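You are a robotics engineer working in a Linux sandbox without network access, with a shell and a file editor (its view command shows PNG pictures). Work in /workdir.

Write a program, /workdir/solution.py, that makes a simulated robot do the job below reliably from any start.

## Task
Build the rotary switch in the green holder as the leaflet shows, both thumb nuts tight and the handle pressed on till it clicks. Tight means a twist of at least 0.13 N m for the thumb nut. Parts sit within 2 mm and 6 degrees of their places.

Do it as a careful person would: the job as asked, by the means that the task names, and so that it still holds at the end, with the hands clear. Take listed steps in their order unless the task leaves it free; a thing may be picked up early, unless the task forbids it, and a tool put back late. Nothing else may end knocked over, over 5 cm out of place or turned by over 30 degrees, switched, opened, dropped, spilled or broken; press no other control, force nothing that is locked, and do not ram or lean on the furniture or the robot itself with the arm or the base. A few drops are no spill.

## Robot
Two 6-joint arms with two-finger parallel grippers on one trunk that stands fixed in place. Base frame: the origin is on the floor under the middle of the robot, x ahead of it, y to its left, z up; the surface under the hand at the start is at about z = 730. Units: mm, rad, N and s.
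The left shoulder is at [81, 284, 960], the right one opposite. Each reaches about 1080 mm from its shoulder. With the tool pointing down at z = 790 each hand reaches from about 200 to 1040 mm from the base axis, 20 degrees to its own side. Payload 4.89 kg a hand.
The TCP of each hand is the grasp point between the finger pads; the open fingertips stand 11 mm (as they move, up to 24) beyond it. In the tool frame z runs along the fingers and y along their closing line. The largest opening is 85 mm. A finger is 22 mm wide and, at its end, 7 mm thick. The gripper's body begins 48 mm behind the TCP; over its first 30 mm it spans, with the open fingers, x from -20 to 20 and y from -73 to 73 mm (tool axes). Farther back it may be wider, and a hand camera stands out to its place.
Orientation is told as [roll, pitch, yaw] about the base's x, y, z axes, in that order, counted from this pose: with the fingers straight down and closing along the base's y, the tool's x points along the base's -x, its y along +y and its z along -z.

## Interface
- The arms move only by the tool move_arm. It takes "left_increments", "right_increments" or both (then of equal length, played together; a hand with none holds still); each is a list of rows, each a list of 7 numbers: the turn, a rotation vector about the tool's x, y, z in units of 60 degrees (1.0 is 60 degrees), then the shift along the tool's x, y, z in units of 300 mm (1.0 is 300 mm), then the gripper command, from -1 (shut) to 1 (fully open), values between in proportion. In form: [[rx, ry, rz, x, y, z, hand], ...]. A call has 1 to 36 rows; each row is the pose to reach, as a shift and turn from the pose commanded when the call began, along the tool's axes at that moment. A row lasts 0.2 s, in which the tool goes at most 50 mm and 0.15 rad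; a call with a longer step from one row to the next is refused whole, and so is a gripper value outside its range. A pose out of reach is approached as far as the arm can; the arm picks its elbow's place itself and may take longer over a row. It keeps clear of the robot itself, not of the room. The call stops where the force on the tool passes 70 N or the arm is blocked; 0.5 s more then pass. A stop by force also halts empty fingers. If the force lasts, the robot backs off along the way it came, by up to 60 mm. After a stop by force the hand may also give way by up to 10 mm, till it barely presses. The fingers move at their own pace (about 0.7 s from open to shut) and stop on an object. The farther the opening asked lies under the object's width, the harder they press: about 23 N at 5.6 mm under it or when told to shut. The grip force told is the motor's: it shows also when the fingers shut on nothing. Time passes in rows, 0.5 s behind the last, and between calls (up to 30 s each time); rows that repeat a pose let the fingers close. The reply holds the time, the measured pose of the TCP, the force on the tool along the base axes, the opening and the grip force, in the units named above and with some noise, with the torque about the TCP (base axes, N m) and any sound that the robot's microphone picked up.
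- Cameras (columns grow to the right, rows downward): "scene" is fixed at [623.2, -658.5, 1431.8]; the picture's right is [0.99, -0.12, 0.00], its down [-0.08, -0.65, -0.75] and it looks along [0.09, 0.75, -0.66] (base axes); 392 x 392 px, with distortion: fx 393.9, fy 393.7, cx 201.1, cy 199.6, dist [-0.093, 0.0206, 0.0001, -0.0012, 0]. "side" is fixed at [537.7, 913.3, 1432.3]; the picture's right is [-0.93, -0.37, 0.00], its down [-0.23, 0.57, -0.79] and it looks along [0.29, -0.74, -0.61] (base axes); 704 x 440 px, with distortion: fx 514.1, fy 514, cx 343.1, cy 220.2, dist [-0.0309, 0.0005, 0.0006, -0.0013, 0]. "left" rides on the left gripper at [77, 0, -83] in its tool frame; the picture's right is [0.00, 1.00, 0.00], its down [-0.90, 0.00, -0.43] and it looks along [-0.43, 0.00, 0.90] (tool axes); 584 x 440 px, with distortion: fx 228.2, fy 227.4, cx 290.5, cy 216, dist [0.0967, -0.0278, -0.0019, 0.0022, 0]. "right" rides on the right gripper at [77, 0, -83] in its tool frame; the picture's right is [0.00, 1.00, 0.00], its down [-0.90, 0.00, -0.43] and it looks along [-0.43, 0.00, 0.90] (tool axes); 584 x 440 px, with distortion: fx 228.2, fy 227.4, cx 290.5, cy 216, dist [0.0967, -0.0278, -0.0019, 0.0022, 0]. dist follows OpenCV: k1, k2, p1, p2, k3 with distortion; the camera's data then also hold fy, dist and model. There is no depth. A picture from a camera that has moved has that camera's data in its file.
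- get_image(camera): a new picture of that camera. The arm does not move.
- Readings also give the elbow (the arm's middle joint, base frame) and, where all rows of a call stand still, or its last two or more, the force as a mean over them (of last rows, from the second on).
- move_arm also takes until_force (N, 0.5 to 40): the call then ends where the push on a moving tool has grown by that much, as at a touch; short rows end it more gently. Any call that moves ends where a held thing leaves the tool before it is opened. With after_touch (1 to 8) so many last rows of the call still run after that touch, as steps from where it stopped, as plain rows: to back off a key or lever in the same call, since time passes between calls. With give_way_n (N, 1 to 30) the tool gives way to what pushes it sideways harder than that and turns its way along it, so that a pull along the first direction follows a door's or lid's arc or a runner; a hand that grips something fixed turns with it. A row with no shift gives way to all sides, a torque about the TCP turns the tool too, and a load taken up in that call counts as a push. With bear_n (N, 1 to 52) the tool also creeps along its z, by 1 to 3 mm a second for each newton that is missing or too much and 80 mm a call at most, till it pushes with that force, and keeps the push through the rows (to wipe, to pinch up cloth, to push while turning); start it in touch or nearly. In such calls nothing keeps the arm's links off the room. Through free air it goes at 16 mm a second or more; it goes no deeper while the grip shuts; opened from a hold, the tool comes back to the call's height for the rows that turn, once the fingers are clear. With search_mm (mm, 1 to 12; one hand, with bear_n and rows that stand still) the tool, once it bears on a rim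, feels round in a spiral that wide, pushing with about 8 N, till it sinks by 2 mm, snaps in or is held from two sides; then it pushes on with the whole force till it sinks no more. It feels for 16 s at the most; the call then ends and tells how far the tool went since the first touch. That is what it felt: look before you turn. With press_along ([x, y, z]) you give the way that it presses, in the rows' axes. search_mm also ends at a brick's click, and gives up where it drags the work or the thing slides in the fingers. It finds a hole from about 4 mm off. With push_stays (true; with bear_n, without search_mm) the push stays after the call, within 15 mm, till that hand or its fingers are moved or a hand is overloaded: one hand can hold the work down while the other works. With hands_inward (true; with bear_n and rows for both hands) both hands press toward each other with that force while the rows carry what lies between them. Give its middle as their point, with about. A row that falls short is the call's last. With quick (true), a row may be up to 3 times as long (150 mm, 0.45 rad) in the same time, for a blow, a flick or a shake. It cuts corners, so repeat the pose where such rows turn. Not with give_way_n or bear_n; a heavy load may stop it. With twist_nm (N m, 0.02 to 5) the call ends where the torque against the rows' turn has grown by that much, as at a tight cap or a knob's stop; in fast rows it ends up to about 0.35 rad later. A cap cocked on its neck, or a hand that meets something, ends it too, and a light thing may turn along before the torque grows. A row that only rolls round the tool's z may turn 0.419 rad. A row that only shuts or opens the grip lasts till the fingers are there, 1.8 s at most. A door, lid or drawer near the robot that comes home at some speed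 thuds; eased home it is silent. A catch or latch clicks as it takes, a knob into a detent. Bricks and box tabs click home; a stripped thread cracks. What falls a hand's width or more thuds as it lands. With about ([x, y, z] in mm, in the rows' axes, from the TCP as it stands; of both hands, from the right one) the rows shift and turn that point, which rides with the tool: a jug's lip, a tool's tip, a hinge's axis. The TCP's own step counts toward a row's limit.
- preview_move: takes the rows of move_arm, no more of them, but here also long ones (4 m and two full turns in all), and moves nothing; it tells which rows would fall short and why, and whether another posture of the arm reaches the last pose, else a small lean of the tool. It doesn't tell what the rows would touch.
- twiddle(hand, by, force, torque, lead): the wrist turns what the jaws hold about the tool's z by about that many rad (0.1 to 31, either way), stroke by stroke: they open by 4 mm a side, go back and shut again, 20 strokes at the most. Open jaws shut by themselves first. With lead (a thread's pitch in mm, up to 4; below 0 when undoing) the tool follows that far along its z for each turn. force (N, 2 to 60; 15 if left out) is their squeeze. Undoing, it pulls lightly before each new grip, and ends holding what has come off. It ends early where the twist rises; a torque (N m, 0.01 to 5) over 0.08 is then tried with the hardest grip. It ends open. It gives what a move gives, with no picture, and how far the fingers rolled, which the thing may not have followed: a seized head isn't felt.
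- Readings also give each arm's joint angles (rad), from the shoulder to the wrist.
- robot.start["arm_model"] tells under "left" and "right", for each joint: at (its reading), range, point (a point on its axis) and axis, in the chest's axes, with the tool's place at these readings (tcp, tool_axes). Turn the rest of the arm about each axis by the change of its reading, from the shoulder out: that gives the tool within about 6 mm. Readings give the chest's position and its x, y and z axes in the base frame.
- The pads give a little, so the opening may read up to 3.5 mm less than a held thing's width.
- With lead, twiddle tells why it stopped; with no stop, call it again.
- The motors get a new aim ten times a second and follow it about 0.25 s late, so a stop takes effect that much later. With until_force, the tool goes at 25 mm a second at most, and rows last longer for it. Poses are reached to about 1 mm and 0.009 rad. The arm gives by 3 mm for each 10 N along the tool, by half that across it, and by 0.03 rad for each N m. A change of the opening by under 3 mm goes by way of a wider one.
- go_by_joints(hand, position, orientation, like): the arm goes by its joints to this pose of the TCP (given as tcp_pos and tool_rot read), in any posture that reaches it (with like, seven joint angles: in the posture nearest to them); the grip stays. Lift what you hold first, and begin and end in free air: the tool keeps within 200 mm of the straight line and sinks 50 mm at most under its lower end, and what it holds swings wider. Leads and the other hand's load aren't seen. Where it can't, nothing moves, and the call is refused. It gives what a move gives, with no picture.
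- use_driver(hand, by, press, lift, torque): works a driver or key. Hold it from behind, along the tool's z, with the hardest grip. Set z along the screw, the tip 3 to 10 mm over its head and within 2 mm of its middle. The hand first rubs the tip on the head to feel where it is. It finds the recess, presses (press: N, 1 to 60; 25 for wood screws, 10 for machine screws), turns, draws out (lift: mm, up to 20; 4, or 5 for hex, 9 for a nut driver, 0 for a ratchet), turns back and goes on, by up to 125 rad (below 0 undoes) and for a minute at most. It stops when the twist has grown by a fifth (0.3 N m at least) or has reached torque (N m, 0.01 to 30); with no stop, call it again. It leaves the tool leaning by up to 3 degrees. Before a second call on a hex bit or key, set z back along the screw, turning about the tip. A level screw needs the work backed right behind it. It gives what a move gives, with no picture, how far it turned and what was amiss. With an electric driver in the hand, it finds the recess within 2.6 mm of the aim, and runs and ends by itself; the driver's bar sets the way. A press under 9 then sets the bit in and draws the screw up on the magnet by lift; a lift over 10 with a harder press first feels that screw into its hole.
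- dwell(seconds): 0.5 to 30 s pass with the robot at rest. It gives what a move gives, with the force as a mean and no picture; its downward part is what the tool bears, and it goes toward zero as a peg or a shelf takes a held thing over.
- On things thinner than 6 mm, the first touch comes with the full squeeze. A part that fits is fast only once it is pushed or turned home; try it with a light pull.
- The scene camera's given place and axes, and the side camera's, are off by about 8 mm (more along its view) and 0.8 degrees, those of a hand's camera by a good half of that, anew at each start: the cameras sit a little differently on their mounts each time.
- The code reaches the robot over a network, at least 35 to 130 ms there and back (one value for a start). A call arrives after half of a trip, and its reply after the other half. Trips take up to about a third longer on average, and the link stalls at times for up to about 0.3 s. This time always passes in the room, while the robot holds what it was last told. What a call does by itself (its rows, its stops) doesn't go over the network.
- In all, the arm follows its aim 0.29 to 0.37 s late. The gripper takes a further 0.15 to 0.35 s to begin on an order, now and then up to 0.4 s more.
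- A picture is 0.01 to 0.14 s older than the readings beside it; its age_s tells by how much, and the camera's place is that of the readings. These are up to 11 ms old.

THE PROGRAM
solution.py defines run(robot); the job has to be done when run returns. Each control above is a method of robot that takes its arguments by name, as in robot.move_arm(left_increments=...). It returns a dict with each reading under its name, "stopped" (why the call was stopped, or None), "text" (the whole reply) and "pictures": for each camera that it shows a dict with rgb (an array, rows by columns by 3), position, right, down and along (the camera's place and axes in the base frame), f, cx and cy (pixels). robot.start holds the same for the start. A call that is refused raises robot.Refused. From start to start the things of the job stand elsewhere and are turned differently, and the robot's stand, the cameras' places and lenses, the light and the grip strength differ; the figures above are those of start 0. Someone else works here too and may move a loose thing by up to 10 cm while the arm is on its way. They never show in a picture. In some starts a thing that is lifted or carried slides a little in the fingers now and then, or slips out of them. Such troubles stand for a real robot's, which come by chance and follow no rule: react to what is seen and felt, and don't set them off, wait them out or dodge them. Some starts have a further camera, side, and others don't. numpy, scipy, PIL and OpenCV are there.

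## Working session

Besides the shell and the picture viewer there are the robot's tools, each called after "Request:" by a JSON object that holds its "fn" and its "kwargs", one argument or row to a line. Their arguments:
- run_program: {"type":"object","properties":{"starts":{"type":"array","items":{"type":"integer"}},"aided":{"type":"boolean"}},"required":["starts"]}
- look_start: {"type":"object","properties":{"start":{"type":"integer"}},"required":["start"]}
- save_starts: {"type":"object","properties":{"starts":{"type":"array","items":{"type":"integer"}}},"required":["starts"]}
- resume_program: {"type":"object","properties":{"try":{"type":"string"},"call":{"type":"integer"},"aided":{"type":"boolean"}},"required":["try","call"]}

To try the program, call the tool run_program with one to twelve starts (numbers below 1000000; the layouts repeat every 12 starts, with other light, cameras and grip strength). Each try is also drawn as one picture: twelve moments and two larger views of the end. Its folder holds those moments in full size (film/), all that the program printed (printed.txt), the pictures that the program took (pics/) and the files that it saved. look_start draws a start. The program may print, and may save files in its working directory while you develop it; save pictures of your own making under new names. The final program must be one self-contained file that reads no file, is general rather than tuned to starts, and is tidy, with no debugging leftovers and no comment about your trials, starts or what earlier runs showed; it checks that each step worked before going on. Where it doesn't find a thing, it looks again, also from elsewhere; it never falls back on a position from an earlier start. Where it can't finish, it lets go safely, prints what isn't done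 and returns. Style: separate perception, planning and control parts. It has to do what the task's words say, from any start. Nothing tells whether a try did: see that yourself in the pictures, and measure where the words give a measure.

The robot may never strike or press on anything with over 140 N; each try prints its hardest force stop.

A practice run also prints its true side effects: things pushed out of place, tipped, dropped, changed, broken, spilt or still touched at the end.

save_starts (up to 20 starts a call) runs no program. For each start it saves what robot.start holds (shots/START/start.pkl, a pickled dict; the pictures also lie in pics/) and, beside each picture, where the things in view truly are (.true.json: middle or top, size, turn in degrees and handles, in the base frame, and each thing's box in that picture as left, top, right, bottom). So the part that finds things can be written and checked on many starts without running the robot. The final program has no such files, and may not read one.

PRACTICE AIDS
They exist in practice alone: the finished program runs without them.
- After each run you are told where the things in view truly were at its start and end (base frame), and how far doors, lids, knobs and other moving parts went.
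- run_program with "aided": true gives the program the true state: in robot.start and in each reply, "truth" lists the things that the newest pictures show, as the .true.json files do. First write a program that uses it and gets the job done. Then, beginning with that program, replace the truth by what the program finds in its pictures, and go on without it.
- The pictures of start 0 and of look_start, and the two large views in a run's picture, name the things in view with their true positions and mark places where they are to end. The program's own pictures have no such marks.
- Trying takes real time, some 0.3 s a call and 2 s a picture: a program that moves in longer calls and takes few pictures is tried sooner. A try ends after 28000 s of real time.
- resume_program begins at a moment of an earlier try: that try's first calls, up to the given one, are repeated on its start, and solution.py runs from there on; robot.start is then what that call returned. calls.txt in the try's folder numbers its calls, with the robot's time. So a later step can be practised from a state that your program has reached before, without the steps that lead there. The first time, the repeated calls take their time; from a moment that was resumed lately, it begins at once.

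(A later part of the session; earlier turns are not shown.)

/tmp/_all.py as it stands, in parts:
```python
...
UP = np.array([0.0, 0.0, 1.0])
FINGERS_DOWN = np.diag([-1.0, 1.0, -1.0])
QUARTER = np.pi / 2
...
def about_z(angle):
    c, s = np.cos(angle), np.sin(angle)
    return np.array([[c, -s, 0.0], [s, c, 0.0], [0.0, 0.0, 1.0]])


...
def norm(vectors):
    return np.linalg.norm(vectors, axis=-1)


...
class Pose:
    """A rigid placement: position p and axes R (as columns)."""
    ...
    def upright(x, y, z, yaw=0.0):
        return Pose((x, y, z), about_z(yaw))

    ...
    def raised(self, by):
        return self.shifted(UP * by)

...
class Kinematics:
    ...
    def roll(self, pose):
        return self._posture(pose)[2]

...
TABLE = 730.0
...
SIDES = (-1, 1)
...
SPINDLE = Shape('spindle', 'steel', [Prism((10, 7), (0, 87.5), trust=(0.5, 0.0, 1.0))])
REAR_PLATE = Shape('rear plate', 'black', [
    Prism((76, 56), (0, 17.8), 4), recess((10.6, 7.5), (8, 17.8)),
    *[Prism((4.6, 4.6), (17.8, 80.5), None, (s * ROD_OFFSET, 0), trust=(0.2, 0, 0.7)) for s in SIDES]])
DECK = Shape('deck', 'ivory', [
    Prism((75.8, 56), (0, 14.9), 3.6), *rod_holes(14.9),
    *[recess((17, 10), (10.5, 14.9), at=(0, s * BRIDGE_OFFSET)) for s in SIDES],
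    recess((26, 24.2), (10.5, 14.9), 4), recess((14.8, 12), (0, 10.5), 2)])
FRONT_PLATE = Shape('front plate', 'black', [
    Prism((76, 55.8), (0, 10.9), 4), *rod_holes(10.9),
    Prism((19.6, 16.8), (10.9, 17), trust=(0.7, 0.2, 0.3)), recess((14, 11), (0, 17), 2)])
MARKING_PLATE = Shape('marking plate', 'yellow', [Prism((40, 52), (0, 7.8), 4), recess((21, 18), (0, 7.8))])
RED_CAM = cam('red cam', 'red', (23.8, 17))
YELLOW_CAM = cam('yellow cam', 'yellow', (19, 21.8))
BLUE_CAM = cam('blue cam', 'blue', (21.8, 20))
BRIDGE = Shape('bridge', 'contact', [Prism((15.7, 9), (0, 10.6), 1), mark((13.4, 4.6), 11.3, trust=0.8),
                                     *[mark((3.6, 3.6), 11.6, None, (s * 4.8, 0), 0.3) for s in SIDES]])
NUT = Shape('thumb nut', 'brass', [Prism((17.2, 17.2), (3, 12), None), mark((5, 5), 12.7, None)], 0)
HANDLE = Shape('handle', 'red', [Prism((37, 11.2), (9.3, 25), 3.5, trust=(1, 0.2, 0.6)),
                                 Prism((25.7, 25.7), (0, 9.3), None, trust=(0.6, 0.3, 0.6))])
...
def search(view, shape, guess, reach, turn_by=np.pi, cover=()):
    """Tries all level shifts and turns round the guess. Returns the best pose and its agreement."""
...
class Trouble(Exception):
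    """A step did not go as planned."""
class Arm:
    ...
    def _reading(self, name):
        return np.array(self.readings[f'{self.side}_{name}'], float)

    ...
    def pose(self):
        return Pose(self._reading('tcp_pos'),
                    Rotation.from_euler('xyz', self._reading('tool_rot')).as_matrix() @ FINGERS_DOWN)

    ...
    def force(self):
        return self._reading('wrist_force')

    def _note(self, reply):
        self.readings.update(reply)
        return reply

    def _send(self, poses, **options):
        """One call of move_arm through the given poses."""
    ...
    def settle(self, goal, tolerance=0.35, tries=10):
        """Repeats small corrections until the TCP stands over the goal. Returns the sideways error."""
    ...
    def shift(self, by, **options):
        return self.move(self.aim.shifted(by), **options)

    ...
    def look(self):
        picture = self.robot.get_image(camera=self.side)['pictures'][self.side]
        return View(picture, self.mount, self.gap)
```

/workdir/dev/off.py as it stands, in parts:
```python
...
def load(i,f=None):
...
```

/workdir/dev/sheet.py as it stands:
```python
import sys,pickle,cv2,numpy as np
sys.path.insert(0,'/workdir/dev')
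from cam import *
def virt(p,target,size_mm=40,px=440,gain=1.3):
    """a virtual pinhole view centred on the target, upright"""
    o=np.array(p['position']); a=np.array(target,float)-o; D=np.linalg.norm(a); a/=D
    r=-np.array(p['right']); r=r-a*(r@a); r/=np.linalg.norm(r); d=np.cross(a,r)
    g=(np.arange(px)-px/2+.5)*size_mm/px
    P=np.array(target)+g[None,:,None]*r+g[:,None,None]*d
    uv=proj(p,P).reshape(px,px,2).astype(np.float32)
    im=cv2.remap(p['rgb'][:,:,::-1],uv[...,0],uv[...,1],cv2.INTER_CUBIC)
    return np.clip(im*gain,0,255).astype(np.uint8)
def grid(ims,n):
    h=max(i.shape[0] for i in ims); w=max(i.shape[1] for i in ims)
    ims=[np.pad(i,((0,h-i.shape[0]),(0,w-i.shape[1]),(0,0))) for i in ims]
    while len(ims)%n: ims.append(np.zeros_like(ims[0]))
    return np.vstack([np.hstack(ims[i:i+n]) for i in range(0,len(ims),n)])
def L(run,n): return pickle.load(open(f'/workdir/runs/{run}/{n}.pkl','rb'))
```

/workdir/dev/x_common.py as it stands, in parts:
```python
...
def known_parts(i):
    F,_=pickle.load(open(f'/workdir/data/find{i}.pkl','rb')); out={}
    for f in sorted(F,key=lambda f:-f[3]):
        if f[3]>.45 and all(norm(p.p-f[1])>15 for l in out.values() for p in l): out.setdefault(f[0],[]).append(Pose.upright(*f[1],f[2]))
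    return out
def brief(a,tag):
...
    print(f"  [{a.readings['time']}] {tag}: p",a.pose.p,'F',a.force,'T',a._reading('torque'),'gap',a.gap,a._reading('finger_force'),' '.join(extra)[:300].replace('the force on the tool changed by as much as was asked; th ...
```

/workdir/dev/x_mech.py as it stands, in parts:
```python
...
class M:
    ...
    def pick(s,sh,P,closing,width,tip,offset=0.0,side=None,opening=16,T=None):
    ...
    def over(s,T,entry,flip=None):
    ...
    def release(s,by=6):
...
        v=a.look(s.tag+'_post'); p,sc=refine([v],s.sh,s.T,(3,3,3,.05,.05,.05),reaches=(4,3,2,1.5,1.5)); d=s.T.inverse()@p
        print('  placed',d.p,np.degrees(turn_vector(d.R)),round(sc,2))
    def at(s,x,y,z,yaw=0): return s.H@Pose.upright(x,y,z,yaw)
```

```bash
cd /workdir; cat src/e_planning.py src/f_control.py dev/build.py dev/x_common.py dev/x_mech.py dev/x_r2.py dev/x_collect.py
```

```text
# ======================================================================================
# Planning
# ======================================================================================

CLEAR_HEIGHT = TABLE + 115


def line_of_poses(start, goal, yaws, shift, angle):
    """Poses from start (left out) to goal, at most shift and angle apart; yaws are both ends' yaws."""
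    leans = [yaw_and_lean(p.R)[1] for p in (start, goal)]
    swing = np.hypot(yaws[1] - yaws[0], norm(leans[1] - leans[0])) * 1.05
    count = max(1, int(np.ceil(max(norm(goal.p - start.p) / shift, swing / angle))))
    return [Pose(start.p + (goal.p - start.p) * t,
                 tool_axes(yaws[0] + (yaws[1] - yaws[0]) * t, leans[0] + (leans[1] - leans[0]) * t))
            for t in np.arange(1, count + 1) / count]


def clearance(tool, gap, points):
    """The least distance from the hand to any of the points; 0 where one is inside it."""
    local = tool.local(points)
    local = local[(np.abs(local[:, :2]) < 140).all(1)]
    if not len(local):
        return 40.0
    local[:, 1] = np.abs(local[:, 1])
    boxes = hand_boxes(gap)
    outside = np.maximum(np.maximum(boxes[:, 0] - local[:, None], local[:, None] - boxes[:, 1]), 0)
    return min(norm(outside).min(), 40.0)


def lowest_point(tool, gap):
    corners = [(x, s * y, z) for box in hand_boxes(gap) for x, y, z in product(*box.T) for s in (-1, 1)]
    return tool.apply(corners)[:, 2].min()


def leaflet_points(holder_xy):
    """The leaflet, which leans back behind the holder."""
    up, across = np.meshgrid(np.arange(0, 305, 8.0), np.arange(-220, 215, 8.0))
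    up, across = up.ravel(), across.ravel()
    return np.c_[holder_xy[0] + 193 + up * 0.5, holder_xy[1] + across, TABLE + up * 0.866]


def viewing_pose(kinematics, target, distance, obstacles, yaw=0.0, slant=(0.0, -0.35), floor=CLEAR_HEIGHT):
    """A tool pose that shows the target at the given slant (x, y) from the camera's axis.

    Of the poses that are in reach and clear, it is the one nearest to upright and to the given yaw.
    """
    ray = CAMERA_IN_TOOL.p + CAMERA_IN_TOOL.R @ unit(np.array([*slant, 1.0])) * distance
    outward = unit((target - kinematics.shoulder)[:2])
    options = sorted(product(np.arange(0, 0.8, 0.1), np.radians(np.arange(-180, 180, 20))),
                     key=lambda o: 4 * o[0] + abs(o[1]) / 2)
    for lean, change in options:
        axes = tool_axes(yaw + change, outward * lean)
        pose = Pose(target - axes @ ray, axes)
        pose = pose.raised(max(0.0, floor - lowest_point(pose, FULL_GAP)))
        if (kinematics.reaches(pose) and kinematics.stretch(pose) < 0.98
                and clearance(pose, FULL_GAP, obstacles) > 25):
            return pose
    return None


# ======================================================================================
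# Control
# ======================================================================================

class Trouble(Exception):
    """A step did not go as planned."""


class Arm:
    """One arm with its gripper and camera. Goals are poses of the TCP in the base frame."""

    ROW_SHIFT = 45.0
    ROW_TURN = 0.14
    ROWS_PER_CALL = 30
    TURN_PER_CALL = 2.6

    def __init__(self, robot, side):
        self.robot, self.side = robot, side
        self.readings = dict(robot.start)
        self.kinematics = Kinematics(robot.start['arm_model'][side], np.array(robot.start['chest position']))
        self.aim = self.pose
        self.opening = FULL_GAP
        self.mount = CameraMount()

    def _reading(self, name):
        return np.array(self.readings[f'{self.side}_{name}'], float)

    @property
    def pose(self):
        return Pose(self._reading('tcp_pos'),
                    Rotation.from_euler('xyz', self._reading('tool_rot')).as_matrix() @ FINGERS_DOWN)

    @property
    def gap(self):
        return float(self._reading('finger_gap'))

    @property
    def force(self):
        return self._reading('wrist_force')

    def _note(self, reply):
        self.readings.update(reply)
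        return reply

    def _send(self, poses, **options):
        """One call of move_arm through the given poses."""
        grip = float(np.clip(2 * self.opening / FULL_GAP - 1, -1, 1))
        steps = [self.aim.inverse() @ pose for pose in poses]
        rows = [[*map(float, turn_vector(s.R) / (np.pi / 3)), *map(float, s.p / 300), grip] for s in steps]
        reply = self._note(self.robot.move_arm(**{f'{self.side}_increments': rows}, **options))
        yielding = 'bear_n' in options or 'give_way_n' in options
        self.aim = self.pose if reply['stopped'] or yielding else poses[-1]
        return reply

    def _line(self, start, goal, row_shift):
        """Poses from start to goal, a row apart."""
        yaws = [self.kinematics.unwound_yaw(p) for p in (start, goal)]
        return line_of_poses(start, goal, yaws, row_shift, self.ROW_TURN)

    def move(self, *goals, rest=2, row_shift=ROW_SHIFT, **options):
        """Goes through the goals in straight lines. Returns why it was stopped, or None."""
        miss = self.aim.inverse() @ self.pose
        if norm(miss.p) > 7 or norm(turn_vector(miss.R)) > 0.03:
            self.aim = self.pose
        poses = []
        for goal in goals:
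            poses += self._line(poses[-1] if poses else self.aim, goal, row_shift)
        while poses:
            turns = [norm(turn_vector(self.aim.R.T @ p.R)) for p in poses[:self.ROWS_PER_CALL]]
            count = next((i for i, a in enumerate(turns) if a > self.TURN_PER_CALL), len(turns))
            batch, poses = poses[:count], poses[count:]
            stopped = self._send(batch + ([] if poses else batch[-1:] * rest), **options)['stopped']
            if stopped:
                return stopped
        return None

    def settle(self, goal, tolerance=0.35, tries=10):
        """Repeats small corrections until the TCP stands over the goal. Returns the sideways error."""
        for _ in range(tries):
            error = goal.p - self.pose.p
            if norm(error[:2]) <= tolerance and abs(error[2]) <= 1.5:
                break
            self._send([Pose(self.aim.p + error, goal.R)])
        return norm((goal.p - self.pose.p)[:2])

    def shift(self, by, **options):
        return self.move(self.aim.shifted(by), **options)

    def set_gap(self, gap):
        """Opens or shuts the fingers and waits for them. Returns the opening that they reach."""
        self.opening = gap
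        self._send([self.aim])
        return self.gap

    def dwell(self, seconds=0.5):
        self._note(self.robot.dwell(seconds=seconds))

    def look(self):
        picture = self.robot.get_image(camera=self.side)['pictures'][self.side]
        return View(picture, self.mount, self.gap)

import sys,glob
s=''.join(open(f).read() for f in sorted(glob.glob('/workdir/src/*.py')))
for f in sys.argv[1:]: s+='\n\n'+open(f'/workdir/dev/{f}.py').read()
open('/workdir/solution.py','w').write(s.rstrip('\n')+'\n'); compile(s,'solution.py','exec'); print(len(s.splitlines()),'lines')
import pickle,os,sys,json,glob
np.set_printoptions(suppress=True,precision=2,linewidth=200)
HOLDERS=[(840,105),(790,55),(640,55),(790,155),(790,-45),(740,5),(640,55),(790,5),(840,5),(790,105),(840,-45),(790,5)]
SAVED={}
def keep(name,v,arm):
    pickle.dump(dict(v.raw,tcp=arm.pose.p,R=arm.pose.R,gap=arm.gap,side=arm.side,
        mount=[arm.mount.told.p,arm.mount.told.R,arm.mount.offset,arm.mount.correction.p,arm.mount.correction.R]),open(name+'.pkl','wb'))
def _look(self,name=None):
    pic=self.robot.get_image(camera=self.side)['pictures'][self.side]
    v=View(pic,self.mount,self.gap); v.raw=pic
    if name: keep(name,v,self)
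    return v
Arm.look=_look
def known_mounts(arms,i):
    D=pickle.load(open(f'/workdir/data/s{i}.pkl','rb')); C=pickle.load(open('/workdir/data/cal.pkl','rb'))[i]
    for s,a in arms.items():
        ps=[p for n,p in D.items() if n.startswith('cal_'+s)]
        a.mount.match_readings([View(p) for p in ps],[Pose(p['tcp'],p['R']) for p in ps]); a.mount.correction=Pose(*C[s][0])
    return Pose(*C['left'][1])
def known_parts(i):
    F,_=pickle.load(open(f'/workdir/data/find{i}.pkl','rb')); out={}
    for f in sorted(F,key=lambda f:-f[3]):
        if f[3]>.45 and all(norm(p.p-f[1])>15 for l in out.values() for p in l): out.setdefault(f[0],[]).append(Pose.upright(*f[1],f[2]))
    return out
def brief(a,tag):
    t=a.readings['text']; extra=[l for l in t.split('\n') if not l.startswith(('left_','right_','time','chest','left joints','right joints'))]
    print(f"  [{a.readings['time']}] {tag}: p",a.pose.p,'F',a.force,'T',a._reading('torque'),'gap',a.gap,a._reading('finger_force'),' '.join(extra)[:300].replace('the force on the tool changed by as much as was asked; the commanded pose now lies on the row\'s line, as far along as the tool got','force'))
def hold_of(closing,width,tip,offset=0.0,flip=0):
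    R=tool_axes((QUARTER if closing=='x' else 0)+flip*np.pi)
    return Pose(R[:,0]*offset+UP*(tip+fingertip(width)),R)
class M:
    def __init__(s,robot):
        s.i=int(os.getcwd().split('start')[-1].split('_')[0])%12
        s.arms={k:Arm(robot,k) for k in ('left','right')}; s.H=known_mounts(s.arms,s.i); s.parts=known_parts(s.i); s.n=0
        s.park={k:Pose((420,470*g,1050),tool_axes(0)) for k,g in (('left',1),('right',-1))}
        for a in s.arms.values(): a.opening=85 if a.gap>80 else 0
    def use(s,side):
        for k,a in s.arms.items():
            if k!=side and norm(a.pose.p-s.park[k].p)>30: a.move(s.park[k])
        return s.arms[side]
    def pick(s,sh,P,closing,width,tip,offset=0.0,side=None,opening=16,T=None):
        s.n+=1; s.tag=f'{s.n:02d}_{sh.name.replace(" ","_")}'
        a=s.use(side or ('left' if P.p[1]>60 else 'right')); print(s.tag,a.side)
        best=min(((abs(a.kinematics.roll(P@hold_of(closing,width,tip,offset,f))),f) for f in (0,1)))[1]
        hold=hold_of(closing,width,tip,offset,best); G=P@hold
        a.opening=min(85,width+opening+8)
        hover=G.at_height(TABLE+sh.height+25+fingertip(a.opening))
        a.move(G.at_height(885),hover,rest=3)
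        v=a.look(s.tag+'_pre')
        if sh is not SPINDLE:
            f=recognise(v,sh,P,4,.2); print('  seen',f.pose.p-P.p,round(np.degrees(wrap(f.pose.yaw-P.yaw)),1),round(f.score,2)); P=f.pose; G=P@hold
        a.settle(G.at_height(hover.p[2]),1.0,3)
        a.shift(UP*(G.p[2]-a.pose.p[2]),until_force=8); e=a.settle(G,.5,6)
        a.set_gap(0); print('  gap',a.gap)
        held=a.pose.inverse()@P; held.p[1]=0
        a.shift(UP*15,row_shift=10); v=a.look(s.tag+'_lift')
        a.move(a.aim.at_height(TABLE+115+held.p[2]))
        s.a,s.held,s.sh,s.width=a,held,sh,width
    def over(s,T,entry,flip=None):
        a=s.a
        c=[T@Pose(R=about_z(k*np.pi))@s.held.inverse() for k in ((0,1) if flip is None else (flip,))]
        G=min(c,key=lambda g:abs(a.kinematics.roll(g)) if s.sh is not BRIDGE else -norm((g.p-s.H.p)[:2])); G.R=tool_axes(yaw_and_lean(G.R)[0])
        a.move(G.at_height(a.aim.p[2]),rest=3); a.settle(G.at_height(a.aim.p[2]),1,3); a.shift(UP*(G.p[2]+TABLE+entry+8-T.p[2]-a.pose.p[2]),until_force=6)
        v=a.look(s.tag+'_held'); exp=v.tool@s.held
        p,sc=refine([v],s.sh,exp,(3,3,FIXED,FIXED,FIXED,.05)); d=v.tool.inverse()@p
        print('  held expected',s.held.p,'seen',d.p,np.degrees(turn_vector(s.held.R.T@d.R)),round(sc,2))
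        s.G=G; s.T=T; s.entry=entry

    def down(s,off=(0,0,0),force=6):
        a=s.a; E=s.G.raised(TABLE+s.entry+2-s.T.p[2]).shifted(off); e=a.settle(E,.3,14); print('  settled',round(e,2))
        st=a.shift(UP*(s.G.p[2]-3-a.pose.p[2]),until_force=force); brief(a,'down'); print('  rel',a.pose.p-s.G.p)
        return a.pose.p[2]-s.G.p[2]
    def search(s,mm=3,n=10):
        a=s.a; a._send([a.aim]*3,bear_n=n,search_mm=mm); brief(a,'search'); print('  rel',a.pose.p-s.G.p)
        return a.pose.p[2]-s.G.p[2]
    def release(s,by=6):
        a=s.a; a.set_gap(s.width+by); a.move(a.aim.at_height(875)); a.set_gap(85)
        v=a.look(s.tag+'_post'); p,sc=refine([v],s.sh,s.T,(3,3,3,.05,.05,.05),reaches=(4,3,2,1.5,1.5)); d=s.T.inverse()@p
        print('  placed',d.p,np.degrees(turn_vector(d.R)),round(sc,2))
    def at(s,x,y,z,yaw=0): return s.H@Pose.upright(x,y,z,yaw)
def run(robot):
    m=M(robot); P=m.parts; m.n=4; b=iter(P['bridge'])
    for k,camshape,cl,w in ((0,None,0,0),(1,YELLOW_CAM,'x',19),(2,BLUE_CAM,'y',20)):
        z=28+15*k
        if k:
            m.pick(DECK,P['deck'][k],'y',56,6); m.over(m.at(0,0,z),104)
            if m.down()>5: m.search()
            m.release()
            m.pick(camshape,P[camshape.name][0],cl,w,5.5); m.over(m.at(0,0,z+10.5),104)
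            if m.down()>2: m.search()
            m.release()
        for sd in SIDES:
            m.pick(BRIDGE,next(b),'x',16,5.5,-6.5); m.over(m.at(0,19*sd,z+10.5),z+15)
            if m.down()>2: m.search()
            m.release(5)
    m.pick(FRONT_PLATE,P['front plate'][0],'y',56,3); m.over(m.at(0,0,73),104)
    if m.down()>5: m.search()
    m.release()
import pickle,os
HOLDERS=[(840,105),(790,55),(640,55),(790,155),(790,-45),(740,5),(640,55),(790,5),(840,5),(790,105),(840,-45),(790,5)]
def plan_collect(kins,h):
    leaf=leaflet_points(h); H=np.array([*h,TABLE+18]); out={'left':[],'right':[]}
    for side,k in kins.items():
        head=k.heading(Pose(H,tool_axes(0)))
        s=1 if side=='left' else -1
        for i,(yaw,sl,d) in enumerate([(-2.6,(0,-.35),200),(-1.57,(.5,-.4),230),(-.6,(-.5,-.15),230),(0.4,(0,-.05),205),(1.57,(-.5,-.45),230),(2.6,(.45,-.15),230)]):
            out[side].append((f'cal_{side}_{i}',viewing_pose(k,H,d,leaf,head+yaw,sl)))
    for j,dy in enumerate((-340,-115,110,335)):
        for i,dx in enumerate((-220,-30,160)):
            T=np.array([h[0]+dx,h[1]+dy,TABLE]); side='left' if T[1]>0 else 'right'
            out[side].append((f'sur_{side}_{i}{j}',viewing_pose(kins[side],T,240,leaf,0.0)))
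    return out
def run(robot):
    n=int(os.getcwd().split('start')[-1]); h=HOLDERS[n%12]
    arms={s:Arm(robot,s) for s in ('left','right')}
    park={s:Pose((420,470*k,1050),tool_axes(0)) for s,k in (('left',1),('right',-1))}
    data={}
    def shot(a,name):
        v=a.look(); data[name]=dict(v.picture,tcp=a.pose.p,R=a.pose.R,gap=a.gap)
    plan=plan_collect({s:a.kinematics for s,a in arms.items()},h)
    for s,a in arms.items(): a.move(park[s])
    data['scene']=robot.get_image(camera='scene')['pictures']['scene']
    for s,a in arms.items():
        a.move(Pose((600,60 if s=='left' else -60,1080),tool_axes(0,(.2,0)))); shot(a,'over_'+s)
        for name,p in plan[s]:
            if p is None: print('no pose',name); continue
            st=a.move(p,rest=3); shot(a,name)
            e=a.pose.p-p.p
            if st or norm(e)>3: print(name,st,e,a.readings['text'][:200])
        a.move(a.pose.at_height(950).shifted((-60,0,0)) if a.kinematics.reaches(a.pose.at_height(950).shifted((-60,0,0))) else a.pose,park[s])
    pickle.dump(data,open('data.pkl','wb')); print('time',a.readings['time'])
```

```bash
cd /workdir; cat dev/lib.py dev/off.py dev/show.py dev/t_find.py dev/t_find2.py dev/truth.py dev/mosaic.py; ls runs shots shots/0 shots/0/pics start0/pics data; cat runs/010*/printed.txt | head -60
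```

```text
import glob,os,sys,pickle,numpy as np
np.set_printoptions(suppress=True,precision=2,linewidth=200)
def source(): return ''.join(open(f).read() for f in sorted(glob.glob('/workdir/src/*.py')))
_s=source(); open('/tmp/_all.py','w').write(_s)
exec(compile(_s,'/tmp/_all.py','exec'))
import sys; sys.path.insert(0,'/workdir/dev')
from lib import *
from truth import truth,holder_of
from sheet import grid
import time
def load(i,f=None):
    D=pickle.load(open(f or f'/workdir/data/s{i}.pkl','rb')); M={s:CameraMount() for s in ('left','right')}; V={}
    for n,p in D.items():
        side='left' if 'left' in n else 'right' if 'right' in n else p.get('side')
        V[n]=View(p,M[side],p['gap']) if side else View(p)
        V[n].side=side; V[n].raw=p
    for s in M:
        vs=[v for n,v in V.items() if v.side==s and n.startswith('cal')]
        if vs: M[s].match_readings(vs,[Pose(v.raw['tcp'],v.raw['R']) for v in vs])
    return V,M
def calibrated(i):
    V,M=load(i); C=pickle.load(open('/workdir/data/cal.pkl','rb'))[i]
    for s in M: M[s].correction=Pose(*C[s][0])
    return V,M,Pose(*C['left'][1])
def overlay(v,items,px=300,gain=1.4,cover=(),pad=1.3,dots=True):
    uv=np.concatenate([picture_edges(v,s,p,cover)[1] for s,p in items])
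    if not len(uv): return np.zeros((px,px,3),np.uint8)
    c=(uv.min(0)+uv.max(0))/2; s=px/((uv.max(0)-uv.min(0)).max()*pad+4); A=np.array([[s,0,px/2-s*c[0]],[0,s,px/2-s*c[1]]])
    im=np.clip(cv2.warpAffine(v.rgb[:,:,::-1].copy(),A,(px,px),flags=cv2.INTER_CUBIC)*gain,0,255).astype(np.uint8)
    if dots:
      for q in uv@A[:,:2].T+A[:,2]: cv2.circle(im,(int(q[0]*16),int(q[1]*16)),12,(255,0,255),-1,cv2.LINE_AA,4)
    return np.ascontiguousarray(im[::-1,::-1])
def label(im,t): cv2.putText(im,t,(3,13),0,.45,(0,255,255),1,cv2.LINE_AA); return im
def save(ims,n,name='a'): cv2.imwrite(f'/workdir/tmp/{name}.png',grid(ims,n))
from off import *
def pv(run,name):
    f=glob.glob(f'/workdir/runs/{run}*/{name}*.pkl')[0]; p=pickle.load(open(f,'rb')); m=CameraMount(); a=p['mount']
    m.told=Pose(a[0],a[1]); m.offset=a[2]; m.correction=Pose(a[3],a[4]); v=View(p,m,p['gap']); v.raw=p; v.name=os.path.basename(f)[:-4]; return v
def crop(v,z=2,box=(170,140,410,380),gain=1.3):
    im=v.rgb[box[1]:box[3],box[0]:box[2],::-1][::-1,::-1]
    return label(np.ascontiguousarray(np.clip(cv2.resize(im,None,fx=z,fy=z,interpolation=cv2.INTER_CUBIC)*gain,0,255).astype(np.uint8)),v.name)
if __name__=='__main__':
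    save([crop(pv(*a.split('/')),1.85) for a in sys.argv[1:]],4)
from off import *
S={'rear plate':REAR_PLATE,'contact deck':DECK,'red cam':RED_CAM,'yellow cam':YELLOW_CAM,'blue cam':BLUE_CAM,'contact bridge':BRIDGE,'front plate':FRONT_PLATE,'marking plate':MARKING_PLATE}
SH=list(S.values())+[NUT,HANDLE]
out={}
for i in map(int,sys.argv[1:]):
    V,M,H=calibrated(i); t0=time.time(); F=[];K=[]
    known=[(HOLDER,H),(STAND,Pose.upright(H.p[0]+115,H.p[1]-135,TABLE,QUARTER))]
    def is_open(v,p):
        d=p-H.p
        if norm(p-v.camera.p)>400: return False
        # ray crosses the leaflet plane?
        n=np.array([-.866,0,.5]); o=H.p+(188,0,0); a=(v.camera.p-o)@n; b=(p-o)@n
        if b>0: return True
        q=v.camera.p+(p-v.camera.p)*a/(a-b)
        return abs(q[1]-H.p[1]+5)>218 and abs(d[1]+5)>218
    for n,v in V.items():
        if not n.startswith('sur'): continue
        c=v.camera; ray=c.R@np.array([0,-.25,1]); mid=c.p+ray*(TABLE-c.p[2])/ray[2]
        f,k=find_parts(v,SH,mid,480,known,is_open); F+=[(s,n) for s in f]; K+=k
    out[i]=[(s.shape.name,s.pose.p,s.pose.yaw,s.score,n) for s,n in F]
    pickle.dump((out[i],K),open(f'/workdir/data/find{i}.pkl','wb'))
    print(i,'%.0fs'%(time.time()-t0),len(F),'sightings',len(K),'specks')
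from off import *
N={'contact deck':'deck','contact bridge':'bridge'}
for i in range(12):
    F,K=pickle.load(open(f'/workdir/data/find{i}.pkl','rb')); h=holder_of(i); used=set(); line=[]
    for t in truth(i):
        if t['name']=='flat spindle': continue
        n=N.get(t['name'],t['name']); c=np.array(t['centre'][:2])
        near=[j for j,f in enumerate(F) if norm(f[1][:2]-c)<10]; used|=set(near)
        good=[F[j][3] for j in near if F[j][0]==n and norm(F[j][1][:2]-c)<4 and abs(wrap(F[j][2]-np.radians(t['yaw']),np.pi))<.2]
        bad=max([(F[j][3],F[j][0]) for j in near if F[j][0]!=n],default=(0,''))
        if not good or max(good)<.47 or bad[0]>max(good)-.1: line.append(f'{n} {np.round(good,2)} rival {bad[1]} {bad[0]:.2f}')
    rest=sorted([f for j,f in enumerate(F) if j not in used],key=lambda f:-f[3]); cl=[]
    for f in rest:
        for c in cl:
            if norm(c[0][1]-f[1])<10: c.append(f); break
        else: cl.append([f])
    print(i,'|'.join(line))
    for c in cl[:6]:
        b={}
        for f in c: b.setdefault(f[0],[]).append(round(f[3],2))
        print('     ',(c[0][1][:2]-h).round(),b)
import json,glob,numpy as np
def truth(i):
    T={}
    for f in glob.glob(f'/workdir/shots/{i%12}/pics/*.true.json'):
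        for t in json.load(open(f))['things']: T[(t['name'],tuple(t['centre']))]=t
    return [T[k] for k in sorted(T)]
def holder_of(i):
    s=[t for t in truth(i) if t['name']=='flat spindle'][0]['centre']
    return np.array([s[0]-115,s[1]+135])
import sys; sys.path.insert(0,'/workdir/dev')
from sheet import *
from truth import *
def mosaic(i,res=1.0):
    D=pickle.load(open(f'/workdir/data/s{i}.pkl','rb')); h=holder_of(i)
    xs=np.arange(h[0]+330,h[0]-340,-res); ys=np.arange(h[1]+520,h[1]-520,-res)
    P=np.stack([*np.meshgrid(xs,ys,indexing='ij'),np.full((len(xs),len(ys)),735.)],-1)
    best=np.zeros(P.shape[:2]); out=np.zeros(P.shape,np.uint8)
    for n,p in D.items():
        if not n.startswith('sur'): continue
        c=(P-np.array(p['position']))@Rc(p).T
        uv=proj(p,P).reshape(*P.shape[:2],2).astype(np.float32)
        ok=(c[...,2]>0)&(np.hypot(c[...,0],c[...,1])<1.6*c[...,2])&(uv[...,0]>0)&(uv[...,0]<583)&(uv[...,1]>0)&((uv[...,1]<250)|((uv[...,1]<360)&(abs(uv[...,0]-292)<65)))
        q=ok/np.linalg.norm(c,axis=2)
        im=cv2.remap(p['rgb'][:,:,::-1],uv[...,0],uv[...,1],cv2.INTER_LINEAR)
        m=q>best; out[m]=im[m]; best[m]=q[m]
    return out
if __name__=='__main__':
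    cv2.imwrite('/workdir/tmp/a.png',grid([mosaic(int(i),1.15) for i in sys.argv[1:]],2))
data:
cal.pkl
find0.pkl
find1.pkl
find10.pkl
find11.pkl
find2.pkl
find3.pkl
find4.pkl
find5.pkl
find6.pkl
find7.pkl
find8.pkl
find9.pkl
parts.pkl
s0.pkl
s1.pkl
s10.pkl
s11.pkl
s2.pkl
s3.pkl
s4.pkl
s5.pkl
s6.pkl
s7.pkl
s8.pkl
s9.pkl

runs:
002_start1
003_start1
004_start2
005_start2
006_start2
007_start2
008_start0
008_start1
008_start10
008_start11
008_start2
008_start3
008_start4
008_start5
008_start6
008_start7
008_start8
008_start9
009_start2
010_start2

shots:
0
1
10
11
2
3
4
5
6
7
8
9

shots/0:
pics
start.pkl

shots/0/pics:
000_left.json
000_left.png
000_left.true.json
000_right.json
000_right.png
000_right.true.json
000_scene.json
000_scene.png
000_scene.true.json
000_side.json
000_side.png
000_side.true.json

start0/pics:
000_left.json
000_left.png
000_right.json
000_right.png
000_scene.json
000_scene.png
000_side.json
000_side.png
05_bridge right
  seen [0.17 0.19 0.  ] 0.7 0.54
  gap 16.1
  held expected [ 6.56  0.   29.72] seen [ 6.23  0.53 29.72] [0.   0.   5.04] 0.36
  settled 0.78
  [205.6] down: p [665.9  55.4 795.5] F [ 0.1 -0.3  0. ] T [-0.04 -0.03  0.  ] gap 16.1 33.5 
  rel [ 0.12  0.42 -2.7 ]
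  placed [-1.29  2.43 -1.3 ] [10.96  0.13  0.05] 0.31
06_bridge right
  seen [-0.07  0.55  0.  ] -0.5 0.56
  gap 15.9
  held expected [ 6.25  0.   29.81] seen [ 6.49  0.43 29.81] [0.   0.   0.14] 0.49
  settled 0.21
  [245.2] down: p [614.8  54.8 795.3] F [-0.4  0.   1.2] T [-0.04  0.01  0.03] gap 15.9 34.3 
  rel [-0.02 -0.28 -3.  ]
  placed [-0.73  1.5  -7.09] [0.49 0.89 1.78] 0.27
07_deck right
  seen [ 0.49 -0.04  0.  ] -0.1 0.3
  gap 56.0
  held expected [-0.09  0.   25.3 ] seen [-0.02  0.27 25.3 ] [ 0.   -0.    0.04] 0.69
  settled 1.71
  [288.9] down: p [640.3  56.6 860.2] F [ 0.1 -0.8  2.3] T [0.07 0.02 0.01] gap 56.0 34.0 stopped in row 1 (right hand): force
  rel [ 0.12  1.58 61.9 ]
  [299.7] search: p [643.3  59.  854.3] F [ 0.4 -0.3  0. ] T [-0.04  0.    0.  ] gap 56.0 33.6 the right tool went since the first touch: [2.9, 2.2, -6.0] stopped in row 3 (right hand): it sank and bears again, or is held from two sides; the commanded pose is now the measured one
  rel [ 3.12  3.98 56.  ]
  placed [-2.94 -0.77  1.7 ] [-1.03 -1.61 -0.73] 0.03
08_yellow_cam right
  seen [-0.01  0.39 -0.  ] 0.2 0.73
  gap 18.7
  held expected [ 0.08  0.   29.7 ] seen [-0.09  0.32 29.7 ] [0.   0.   0.48] 0.63
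  settled 0.29
  [339.4] down: p [639.6  54.1 811.8] F [ 0.  -0.5 -0.7] T [ 0.02  0.04 -0.02] gap 18.7 33.6 
  rel [-0.52 -0.94 -1.4 ]
  placed [-1.41 -1.95  0.53] [ 2.71  2.21 -1.06] 0.23
09_bridge right
  seen [-0.46  0.58  0.  ] -0.3 0.55
  gap 16.1
  held expected [ 6.15  0.   29.97] seen [ 5.83  0.58 29.97] [-0.   -0.   -1.13] 0.38
  settled 0.1
  [379.7] down: p [665.5  54.9 811.5] F [ 0.2 -0.2  1.5] T [ 0.    0.   -0.01] gap 16.1 33.4 
  rel [ 0.37 -0.13 -2.  ]
  placed [ 0.67 -2.14 -1.72] [-3.61 -0.93 -0.  ] 0.21
10_bridge right
  seen [-0.15  0.63  0.  ] -0.6 0.51
  gap 16.0
  held expected [ 6.57  0.   30.68] seen [ 6.73  0.48 30.68] [-0.   -0.    0.52] 0.38
  settled 0.3
  [415.0] down: p [615.1  56.  811.3] F [-0.4 -0.6  3.5] T [ 0.03  0.01 -0.01] gap 16.0 34.3 
  rel [ 0.44  0.95 -2.9 ]
  placed [-0.58 -1.04  0.64] [-0.3  -3.7   1.49] 0.19
11_deck left
  seen [-0.09  0.26  0.  ] -0.1 0.75
  gap 56.0
  held expected [-0.24  0.   26.6 ] seen [-0.01 -0.   26.6 ] [ 0.   -0.   -0.22] 0.72
  settled 0.22
  [456.8] down: p [640.3  53.7 815.2] F [-0.3  0.  -0.5] T [-0.01  0.    0.  ] gap 56.0 33.9 
  rel [ 0.17 -1.31  0.6 ]
  placed [-0.1   0.31 -5.86] [-2.34 -5.09 -0.1 ] 0.68
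12_blue_cam right
  seen [-0.12  0.13 -0.  ] 0.1 0.71
```

View /workdir/start0/pics/000_side.png

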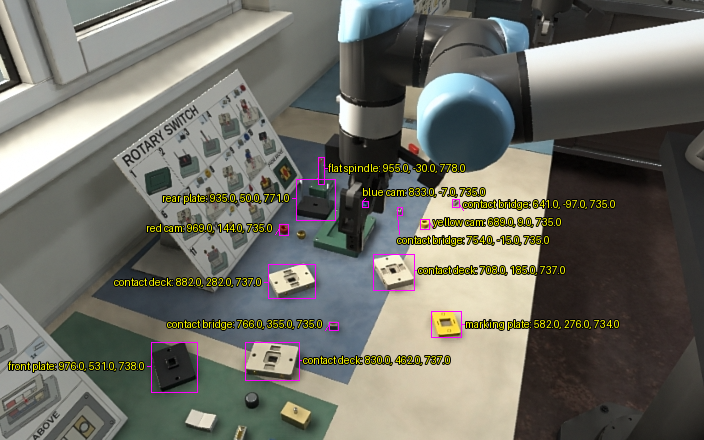

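```bash
cd /workdir; tail -n +60 runs/010*/printed.txt | cut -c1-260; ls tmp pics | head -50; python - <<'E'
import json
print(open('/workdir/shots/0/pics/000_side.true.json').read()[:1500])
import pickle
s=pickle.load(open('/workdir/shots/0/start.pkl','rb'))
print(s.keys()); print(s['pictures'].keys()); print({k:(v if k!='rgb' else v.shape) for k,v in s['pictures']['scene'].items()})
print(s['arm_model']['left'])
E
```

```text
  seen [-0.12  0.13 -0.  ] 0.1 0.71
  gap 20.1
  held expected [ 0.39  0.   28.7 ] seen [ 0.19  0.3  28.7 ] [-0.   0.  -0.1] 0.46
  settled 0.28
  [494.8] down: p [638.   55.1 823.1] F [-0.3 -1.3  0.3] T [ 0.02  0.02 -0.01] gap 20.1 33.8 
  rel [-2.07 -0.18 -4.1 ]
  placed [ 0.6  -0.43  0.71] [-0.3   2.   -0.65] 0.15
13_bridge right
  seen [-0.07 -0.2   0.  ] 0.1 0.4
  gap 15.9
  held expected [ 6.32  0.   29.6 ] seen [ 5.78  0.62 29.6 ] [ 0.   -0.   -1.84] 0.32
  settled 0.09
  [527.6] down: p [665.5  55.5 827. ] F [ 1.4 -2.   3.9] T [0.01 0.   0.01] gap 15.9 33.6 
  rel [ 0.04  0.53 -1.1 ]
  placed [-1.09  1.78  1.62] [ 5.37 -0.16 -1.47] 0.32
14_bridge right
  seen [ 0.23  0.51 -0.  ] 1.5 0.42
  gap 15.9
  held expected [ 6.87  0.   30.25] seen [ 7.04  0.64 30.25] [ 0.   -0.    0.48] 0.36
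  settled 0.37
  [567.6] down: p [614.6  54.5 827. ] F [-0.8  0.1  0.9] T [ 0.02 -0.02  0.04] gap 15.9 33.7 
  rel [ 0.12 -0.45 -1.8 ]
  placed [-0.11 -2.17  2.44] [ 7.66 -0.36  1.93] 0.36
15_front_plate left
  seen [ 0.29 -0.18 -0.  ] -0.1 0.64
  gap 55.9
  held expected [ 0.6  0.  22.6] seen [ 0.21 -0.01 22.6 ] [-0.   -0.   -0.22] 0.55
  settled 0.12
  [603.6] down: p [639.1  56.4 823. ] F [ 0.3 -2.2  1.8] T [ 0.02 -0.02  0.02] gap 55.9 33.4 
  rel [-1.18  2.09 -2.6 ]
  placed [-0.15  0.98 -6.56] [ 0.12 -5.41 -0.03] 0.56
pics:

tmp:
a.png
b.png
m2.pkl
scenes.png
{"time_s": 0.0, "things": [{"name": "rear plate", "centre": [935.0, 50.0, 771.0], "size": [76.0, 56.0, 81.0], "yaw": 5.0, "tilt": 0, "foot_top_z": [730.0, 811.0], "box": [296, 179, 335, 220]}, {"name": "flat spindle", "centre": [955.0, -30.0, 778.0], "size": [10.0, 7.0, 88.0], "yaw": -90.0, "tilt": 0, "foot_top_z": [734.0, 822.0], "box": [318, 157, 324, 184]}, {"name": "contact deck", "centre": [708.0, 185.0, 737.0], "size": [76.0, 56.0, 15.0], "yaw": 130.0, "tilt": 0, "foot_top_z": [730.0, 745.0], "box": [373, 254, 414, 290]}, {"name": "red cam", "centre": [969.0, 144.0, 735.0], "size": [24.0, 17.0, 11.0], "yaw": 146.0, "tilt": 0, "foot_top_z": [730.0, 741.0], "box": [279, 224, 288, 235]}, {"name": "contact bridge", "centre": [766.0, 355.0, 735.0], "size": [16.0, 9.0, 11.0], "yaw": 19.0, "tilt": 0, "foot_top_z": [730.0, 741.0], "box": [329, 322, 338, 330]}, {"name": "contact bridge", "centre": [891.0, -202.0, 735.0], "size": [16.0, 9.0, 11.0], "yaw": -154.0, "tilt": 0, "foot_top_z": [730.0, 741.0]}, {"name": "contact deck", "centre": [830.0, 462.0, 737.0], "size": [76.0, 56.0, 15.0], "yaw": 13.0, "tilt": 0, "foot_top_z": [730.0, 745.0], "box": [245, 342, 299, 380]}, {"name": "yellow cam", "centre": [689.0, 9.0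, 735.0], "size": [19.0, 22.0, 11.0], "yaw": -154.0, "tilt": 0, "foot_top_z": [730.0, 741.0], "box": [420, 219, 429, 229]}, {"name": "contact bridge", "centre": [699.0, -164.0, 735.0], "size": [16.0, 9.0, 11.0], "yaw": -95.0, "tilt": 0, "foot_top_z": [730.0, 741.0]}, {"
dict_keys(['stopped', 'text', 'time', 'left_tcp_pos', 'left_tool_rot', 'left_wrist_force', 'left_torque', 'left_finger_gap', 'left_finger_force', 'left_joint angles', 'left_elbow', 'right_tcp_pos', 'right_tool_rot', 'right_wrist_force', 'right_torque', 'right_finger_gap', 'right_finger_force', 'right_joint angles', 'right_elbow', 'chest position', 'chest axes', 'pictures', 'arm_model'])
dict_keys(['scene', 'right', 'left', 'side'])
{'position': array([ 623.2, -658.5, 1431.8]), 'right': array([ 0.9925, -0.1222,  0.    ]), 'down': array([-0.0802, -0.6515, -0.7544]), 'along': array([ 0.0922,  0.7488, -0.6564]), 'f': 393.9, 'cx': 201.1, 'cy': 199.6, 'fy': 393.7, 'dist': array([-0.093 ,  0.0206,  0.0001, -0.0012,  0.    ]), 'model': 'radial', 'age_s': 0.037, 'rgb': (392, 392, 3)}
{'at': [-0.15586, 0.36984, 0.0, 1.48318, 1.85302, 1.57045, -0.15621], 'range': [[-2.96706, 2.96706], [-1.65806, 1.95477], [0.0, 0.0], [0.03491, 2.86234], [-1.15192, 4.76475], [-2.96706, 2.96706], [-3.05433, 3.05433]], 'point': [[60.0, 420.0, 0.0], [81.4, 283.7, 0.0], [81.4, 283.7, 0.0], [212.8, 436.9, 396.3], [584.8, 495.4, 287.1], [604.5, 369.9, 287.1], [703.3, 385.4, 187.2]], 'axis': [[0.0, 0.0, -1.0], [-0.1553, 0.9879, 0.0], [0.0, 0.0, 0.0], [-0.1553, 0.9879, 0.0], [0.1553, -0.9879, 0.0], [0.9879, 0.1553, 0.0001], [-0.0001, 0.0003, 1.0]], 'slides': [False, False, False, False, False, False, False], 'tcp': [703.3, 385.4, 45.1], 'tool_axes': [[-1.0, 0.0002, -0.0001], [0.0002, 1.0, -0.0003], [0.0001, -0.0003, -1.0]]}
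```

```bash
cd /workdir/dev; python mosaic.py 0 2 8 10
```

```text
(no output)
```

View /workdir/tmp/a.png

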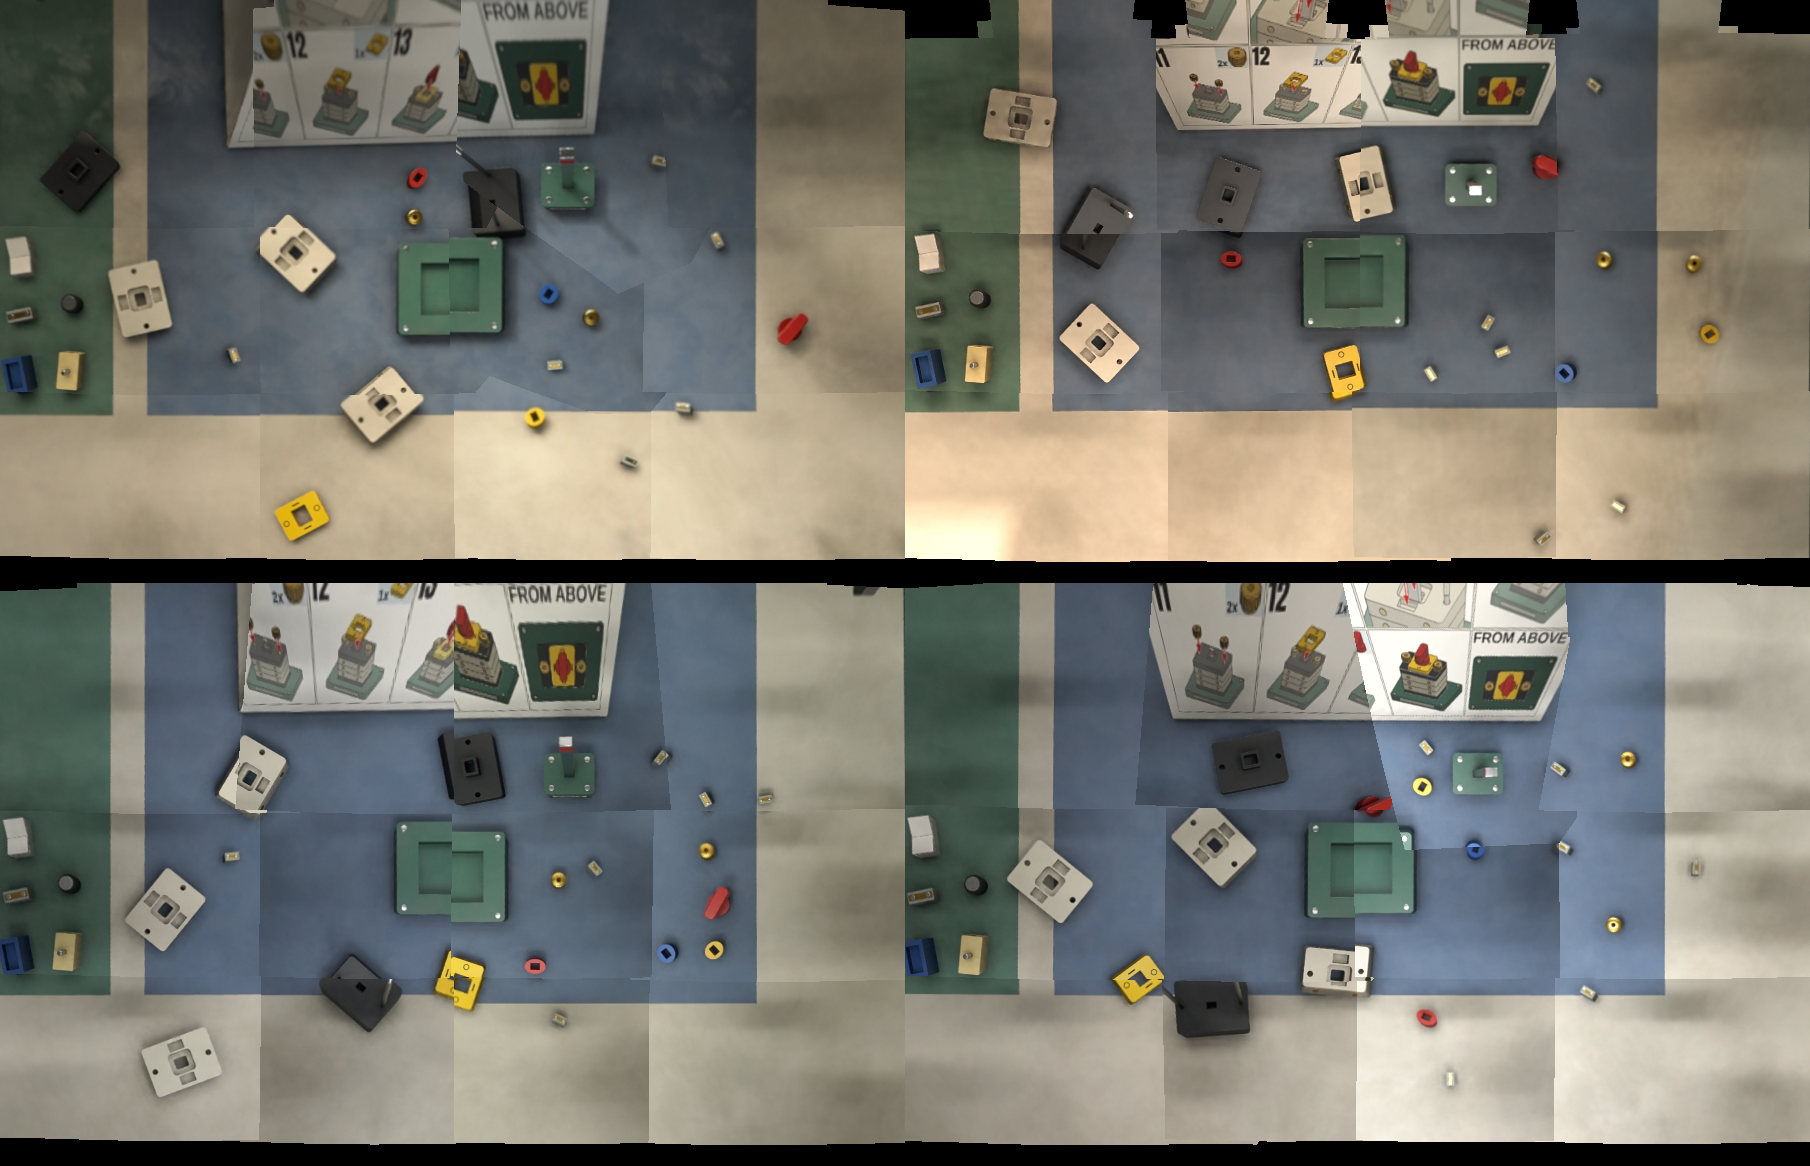

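```bash
cd /workdir/dev; cat > x_r3.py <<'E'
def insert(m,tol=1.5,force=6):
    a=m.a
    for attempt in range(3):
        E=m.G.raised(TABLE+m.entry+1.5-m.T.p[2])
        for k in range(8):
            e=E.p-a.pose.p
            if norm(e[:2])<.35+.06*k and abs(e[2])<1.5: break
            a._send([Pose(a.aim.p+e*(1 if norm(e)>2 else .6),E.R)])
        print('  settled',k,e)
        a.shift(UP*(m.G.p[2]-2.5-a.pose.p[2]),until_force=force); brief(a,'down'); print('  rel',a.pose.p-m.G.p)
        if a.pose.p[2]-m.G.p[2]<tol: return
        if m.search(3,8)<tol: return
        a.shift(UP*(m.G.p[2]-2.5-a.pose.p[2]),until_force=force); brief(a,'down2'); print('  rel',a.pose.p-m.G.p)
        if a.pose.p[2]-m.G.p[2]<tol: return
        a.shift(UP*(E.p[2]+3-a.pose.p[2]))
    raise Trouble('no')
def run(robot):
    m=M(robot); P=m.parts; b=iter(P['bridge'])
    m.pick(REAR_PLATE,P['rear plate'][0],'y',56,9.5); m.over(m.at(0,0,10),18); insert(m); m.release()
    m.pick(SPINDLE,Pose.upright(m.H.p[0]+115,m.H.p[1]-135,734,QUARTER),'x',10,68); m.over(m.at(0,0,15),28); insert(m); m.release()
    for k,camshape,cl,w in ((0,RED_CAM,'y',17),(1,YELLOW_CAM,'x',19),(2,BLUE_CAM,'y',20)):
        z=28+15*k
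        m.pick(DECK,P['deck'][k],'y',56,8); m.over(m.at(0,0,z),103); insert(m,3); m.release()
        m.pick(camshape,P[camshape.name][0],cl,w,5.5); m.over(m.at(0,0,z+10.5),103); insert(m); m.release()
        for sd in SIDES:
            m.pick(BRIDGE,next(b),'x',16,5.5,-6.5); m.over(m.at(0,19*sd,z+10.5),z+15); insert(m); m.release(5)
    m.pick(FRONT_PLATE,P['front plate'][0],'y',56,3); m.over(m.at(0,0,73),103); insert(m); m.release()
    for sd,N in zip(SIDES,P['thumb nut']):
        m.pick(NUT,Pose.upright(*N.p,0),'y',17.2,5.5); a=m.a
        T=m.at(31*sd,0,89); T.R=about_z(QUARTER+.75)
        m.held=Pose(m.held.p,FINGERS_DOWN.T)
        m.over(T,91); print('  roll',a.kinematics.roll(a.pose))
        a.settle(m.G.raised(3.5),.35,8)
        a.shift(UP*-10,until_force=4); brief(a,'nut down'); print('  rel',a.pose.p-m.G.p, a._reading('tool_rot'))
        a.look(m.tag+'_on')
        for k in range(5):
            r=a._note(robot.twiddle(hand=a.side,by=15 if k else 6.3,force=15,torque=.18,lead=.8)); a.aim=a.pose; brief(a,'twiddle'); print('  rel',a.pose.p-m.G.p,a._reading('tool_rot'),r['stopped'])
            a.look(m.tag+f'_tw{k}')
            if r['stopped']: break
        m.T=m.at(31*sd,0,84); m.release(8)
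    m.pick(MARKING_PLATE,P['marking plate'][0],'y',52,2); m.over(m.at(0,0,84),103); insert(m); m.release()
    m.pick(HANDLE,P['handle'][0],'y',11.2,12); a=m.a; m.over(m.at(0,0,92,QUARTER),103)
    a.settle(m.G.raised(13),.35,8)
    for f in (5,10,15,20):
        a.shift(UP*-16,until_force=f); brief(a,'handle'); print('  rel',a.pose.p-m.G.p); a.look(m.tag+f'_f{f}')
        if 'click' in a.readings['text'] or -a.force[2]<-40: break
    a.shift(UP*2); m.release()
E
python build.py x_common x_mech x_r3; python - <<'E'
import sys; sys.path.insert(0,'/workdir/dev')
from lib import *
exec(open('/workdir/dev/x_common.py').read())
P=known_parts(2)
for k,v in P.items(): print(k,[p.p[:2].round() for p in v])
E
```

```text
1004 lines
marking plate [array([540.,  67.])]
deck [array([573., 352.]), array([755.,  41.]), array([831., 441.])]
blue cam [array([ 537., -190.])]
red cam [array([671., 199.])]
yellow cam [array([ 583., -354.])]
thumb nut [array([ 666., -236.]), array([ 662., -336.])]
front plate [array([743., 202.])]
rear plate [array([706., 354.])]
bridge [array([537., -35.]), array([ 563., -116.]), array([ 596., -100.]), array([ 867., -223.]), array([ 384., -250.]), array([ 349., -163.])]
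handle [array([ 775., -166.])]
```

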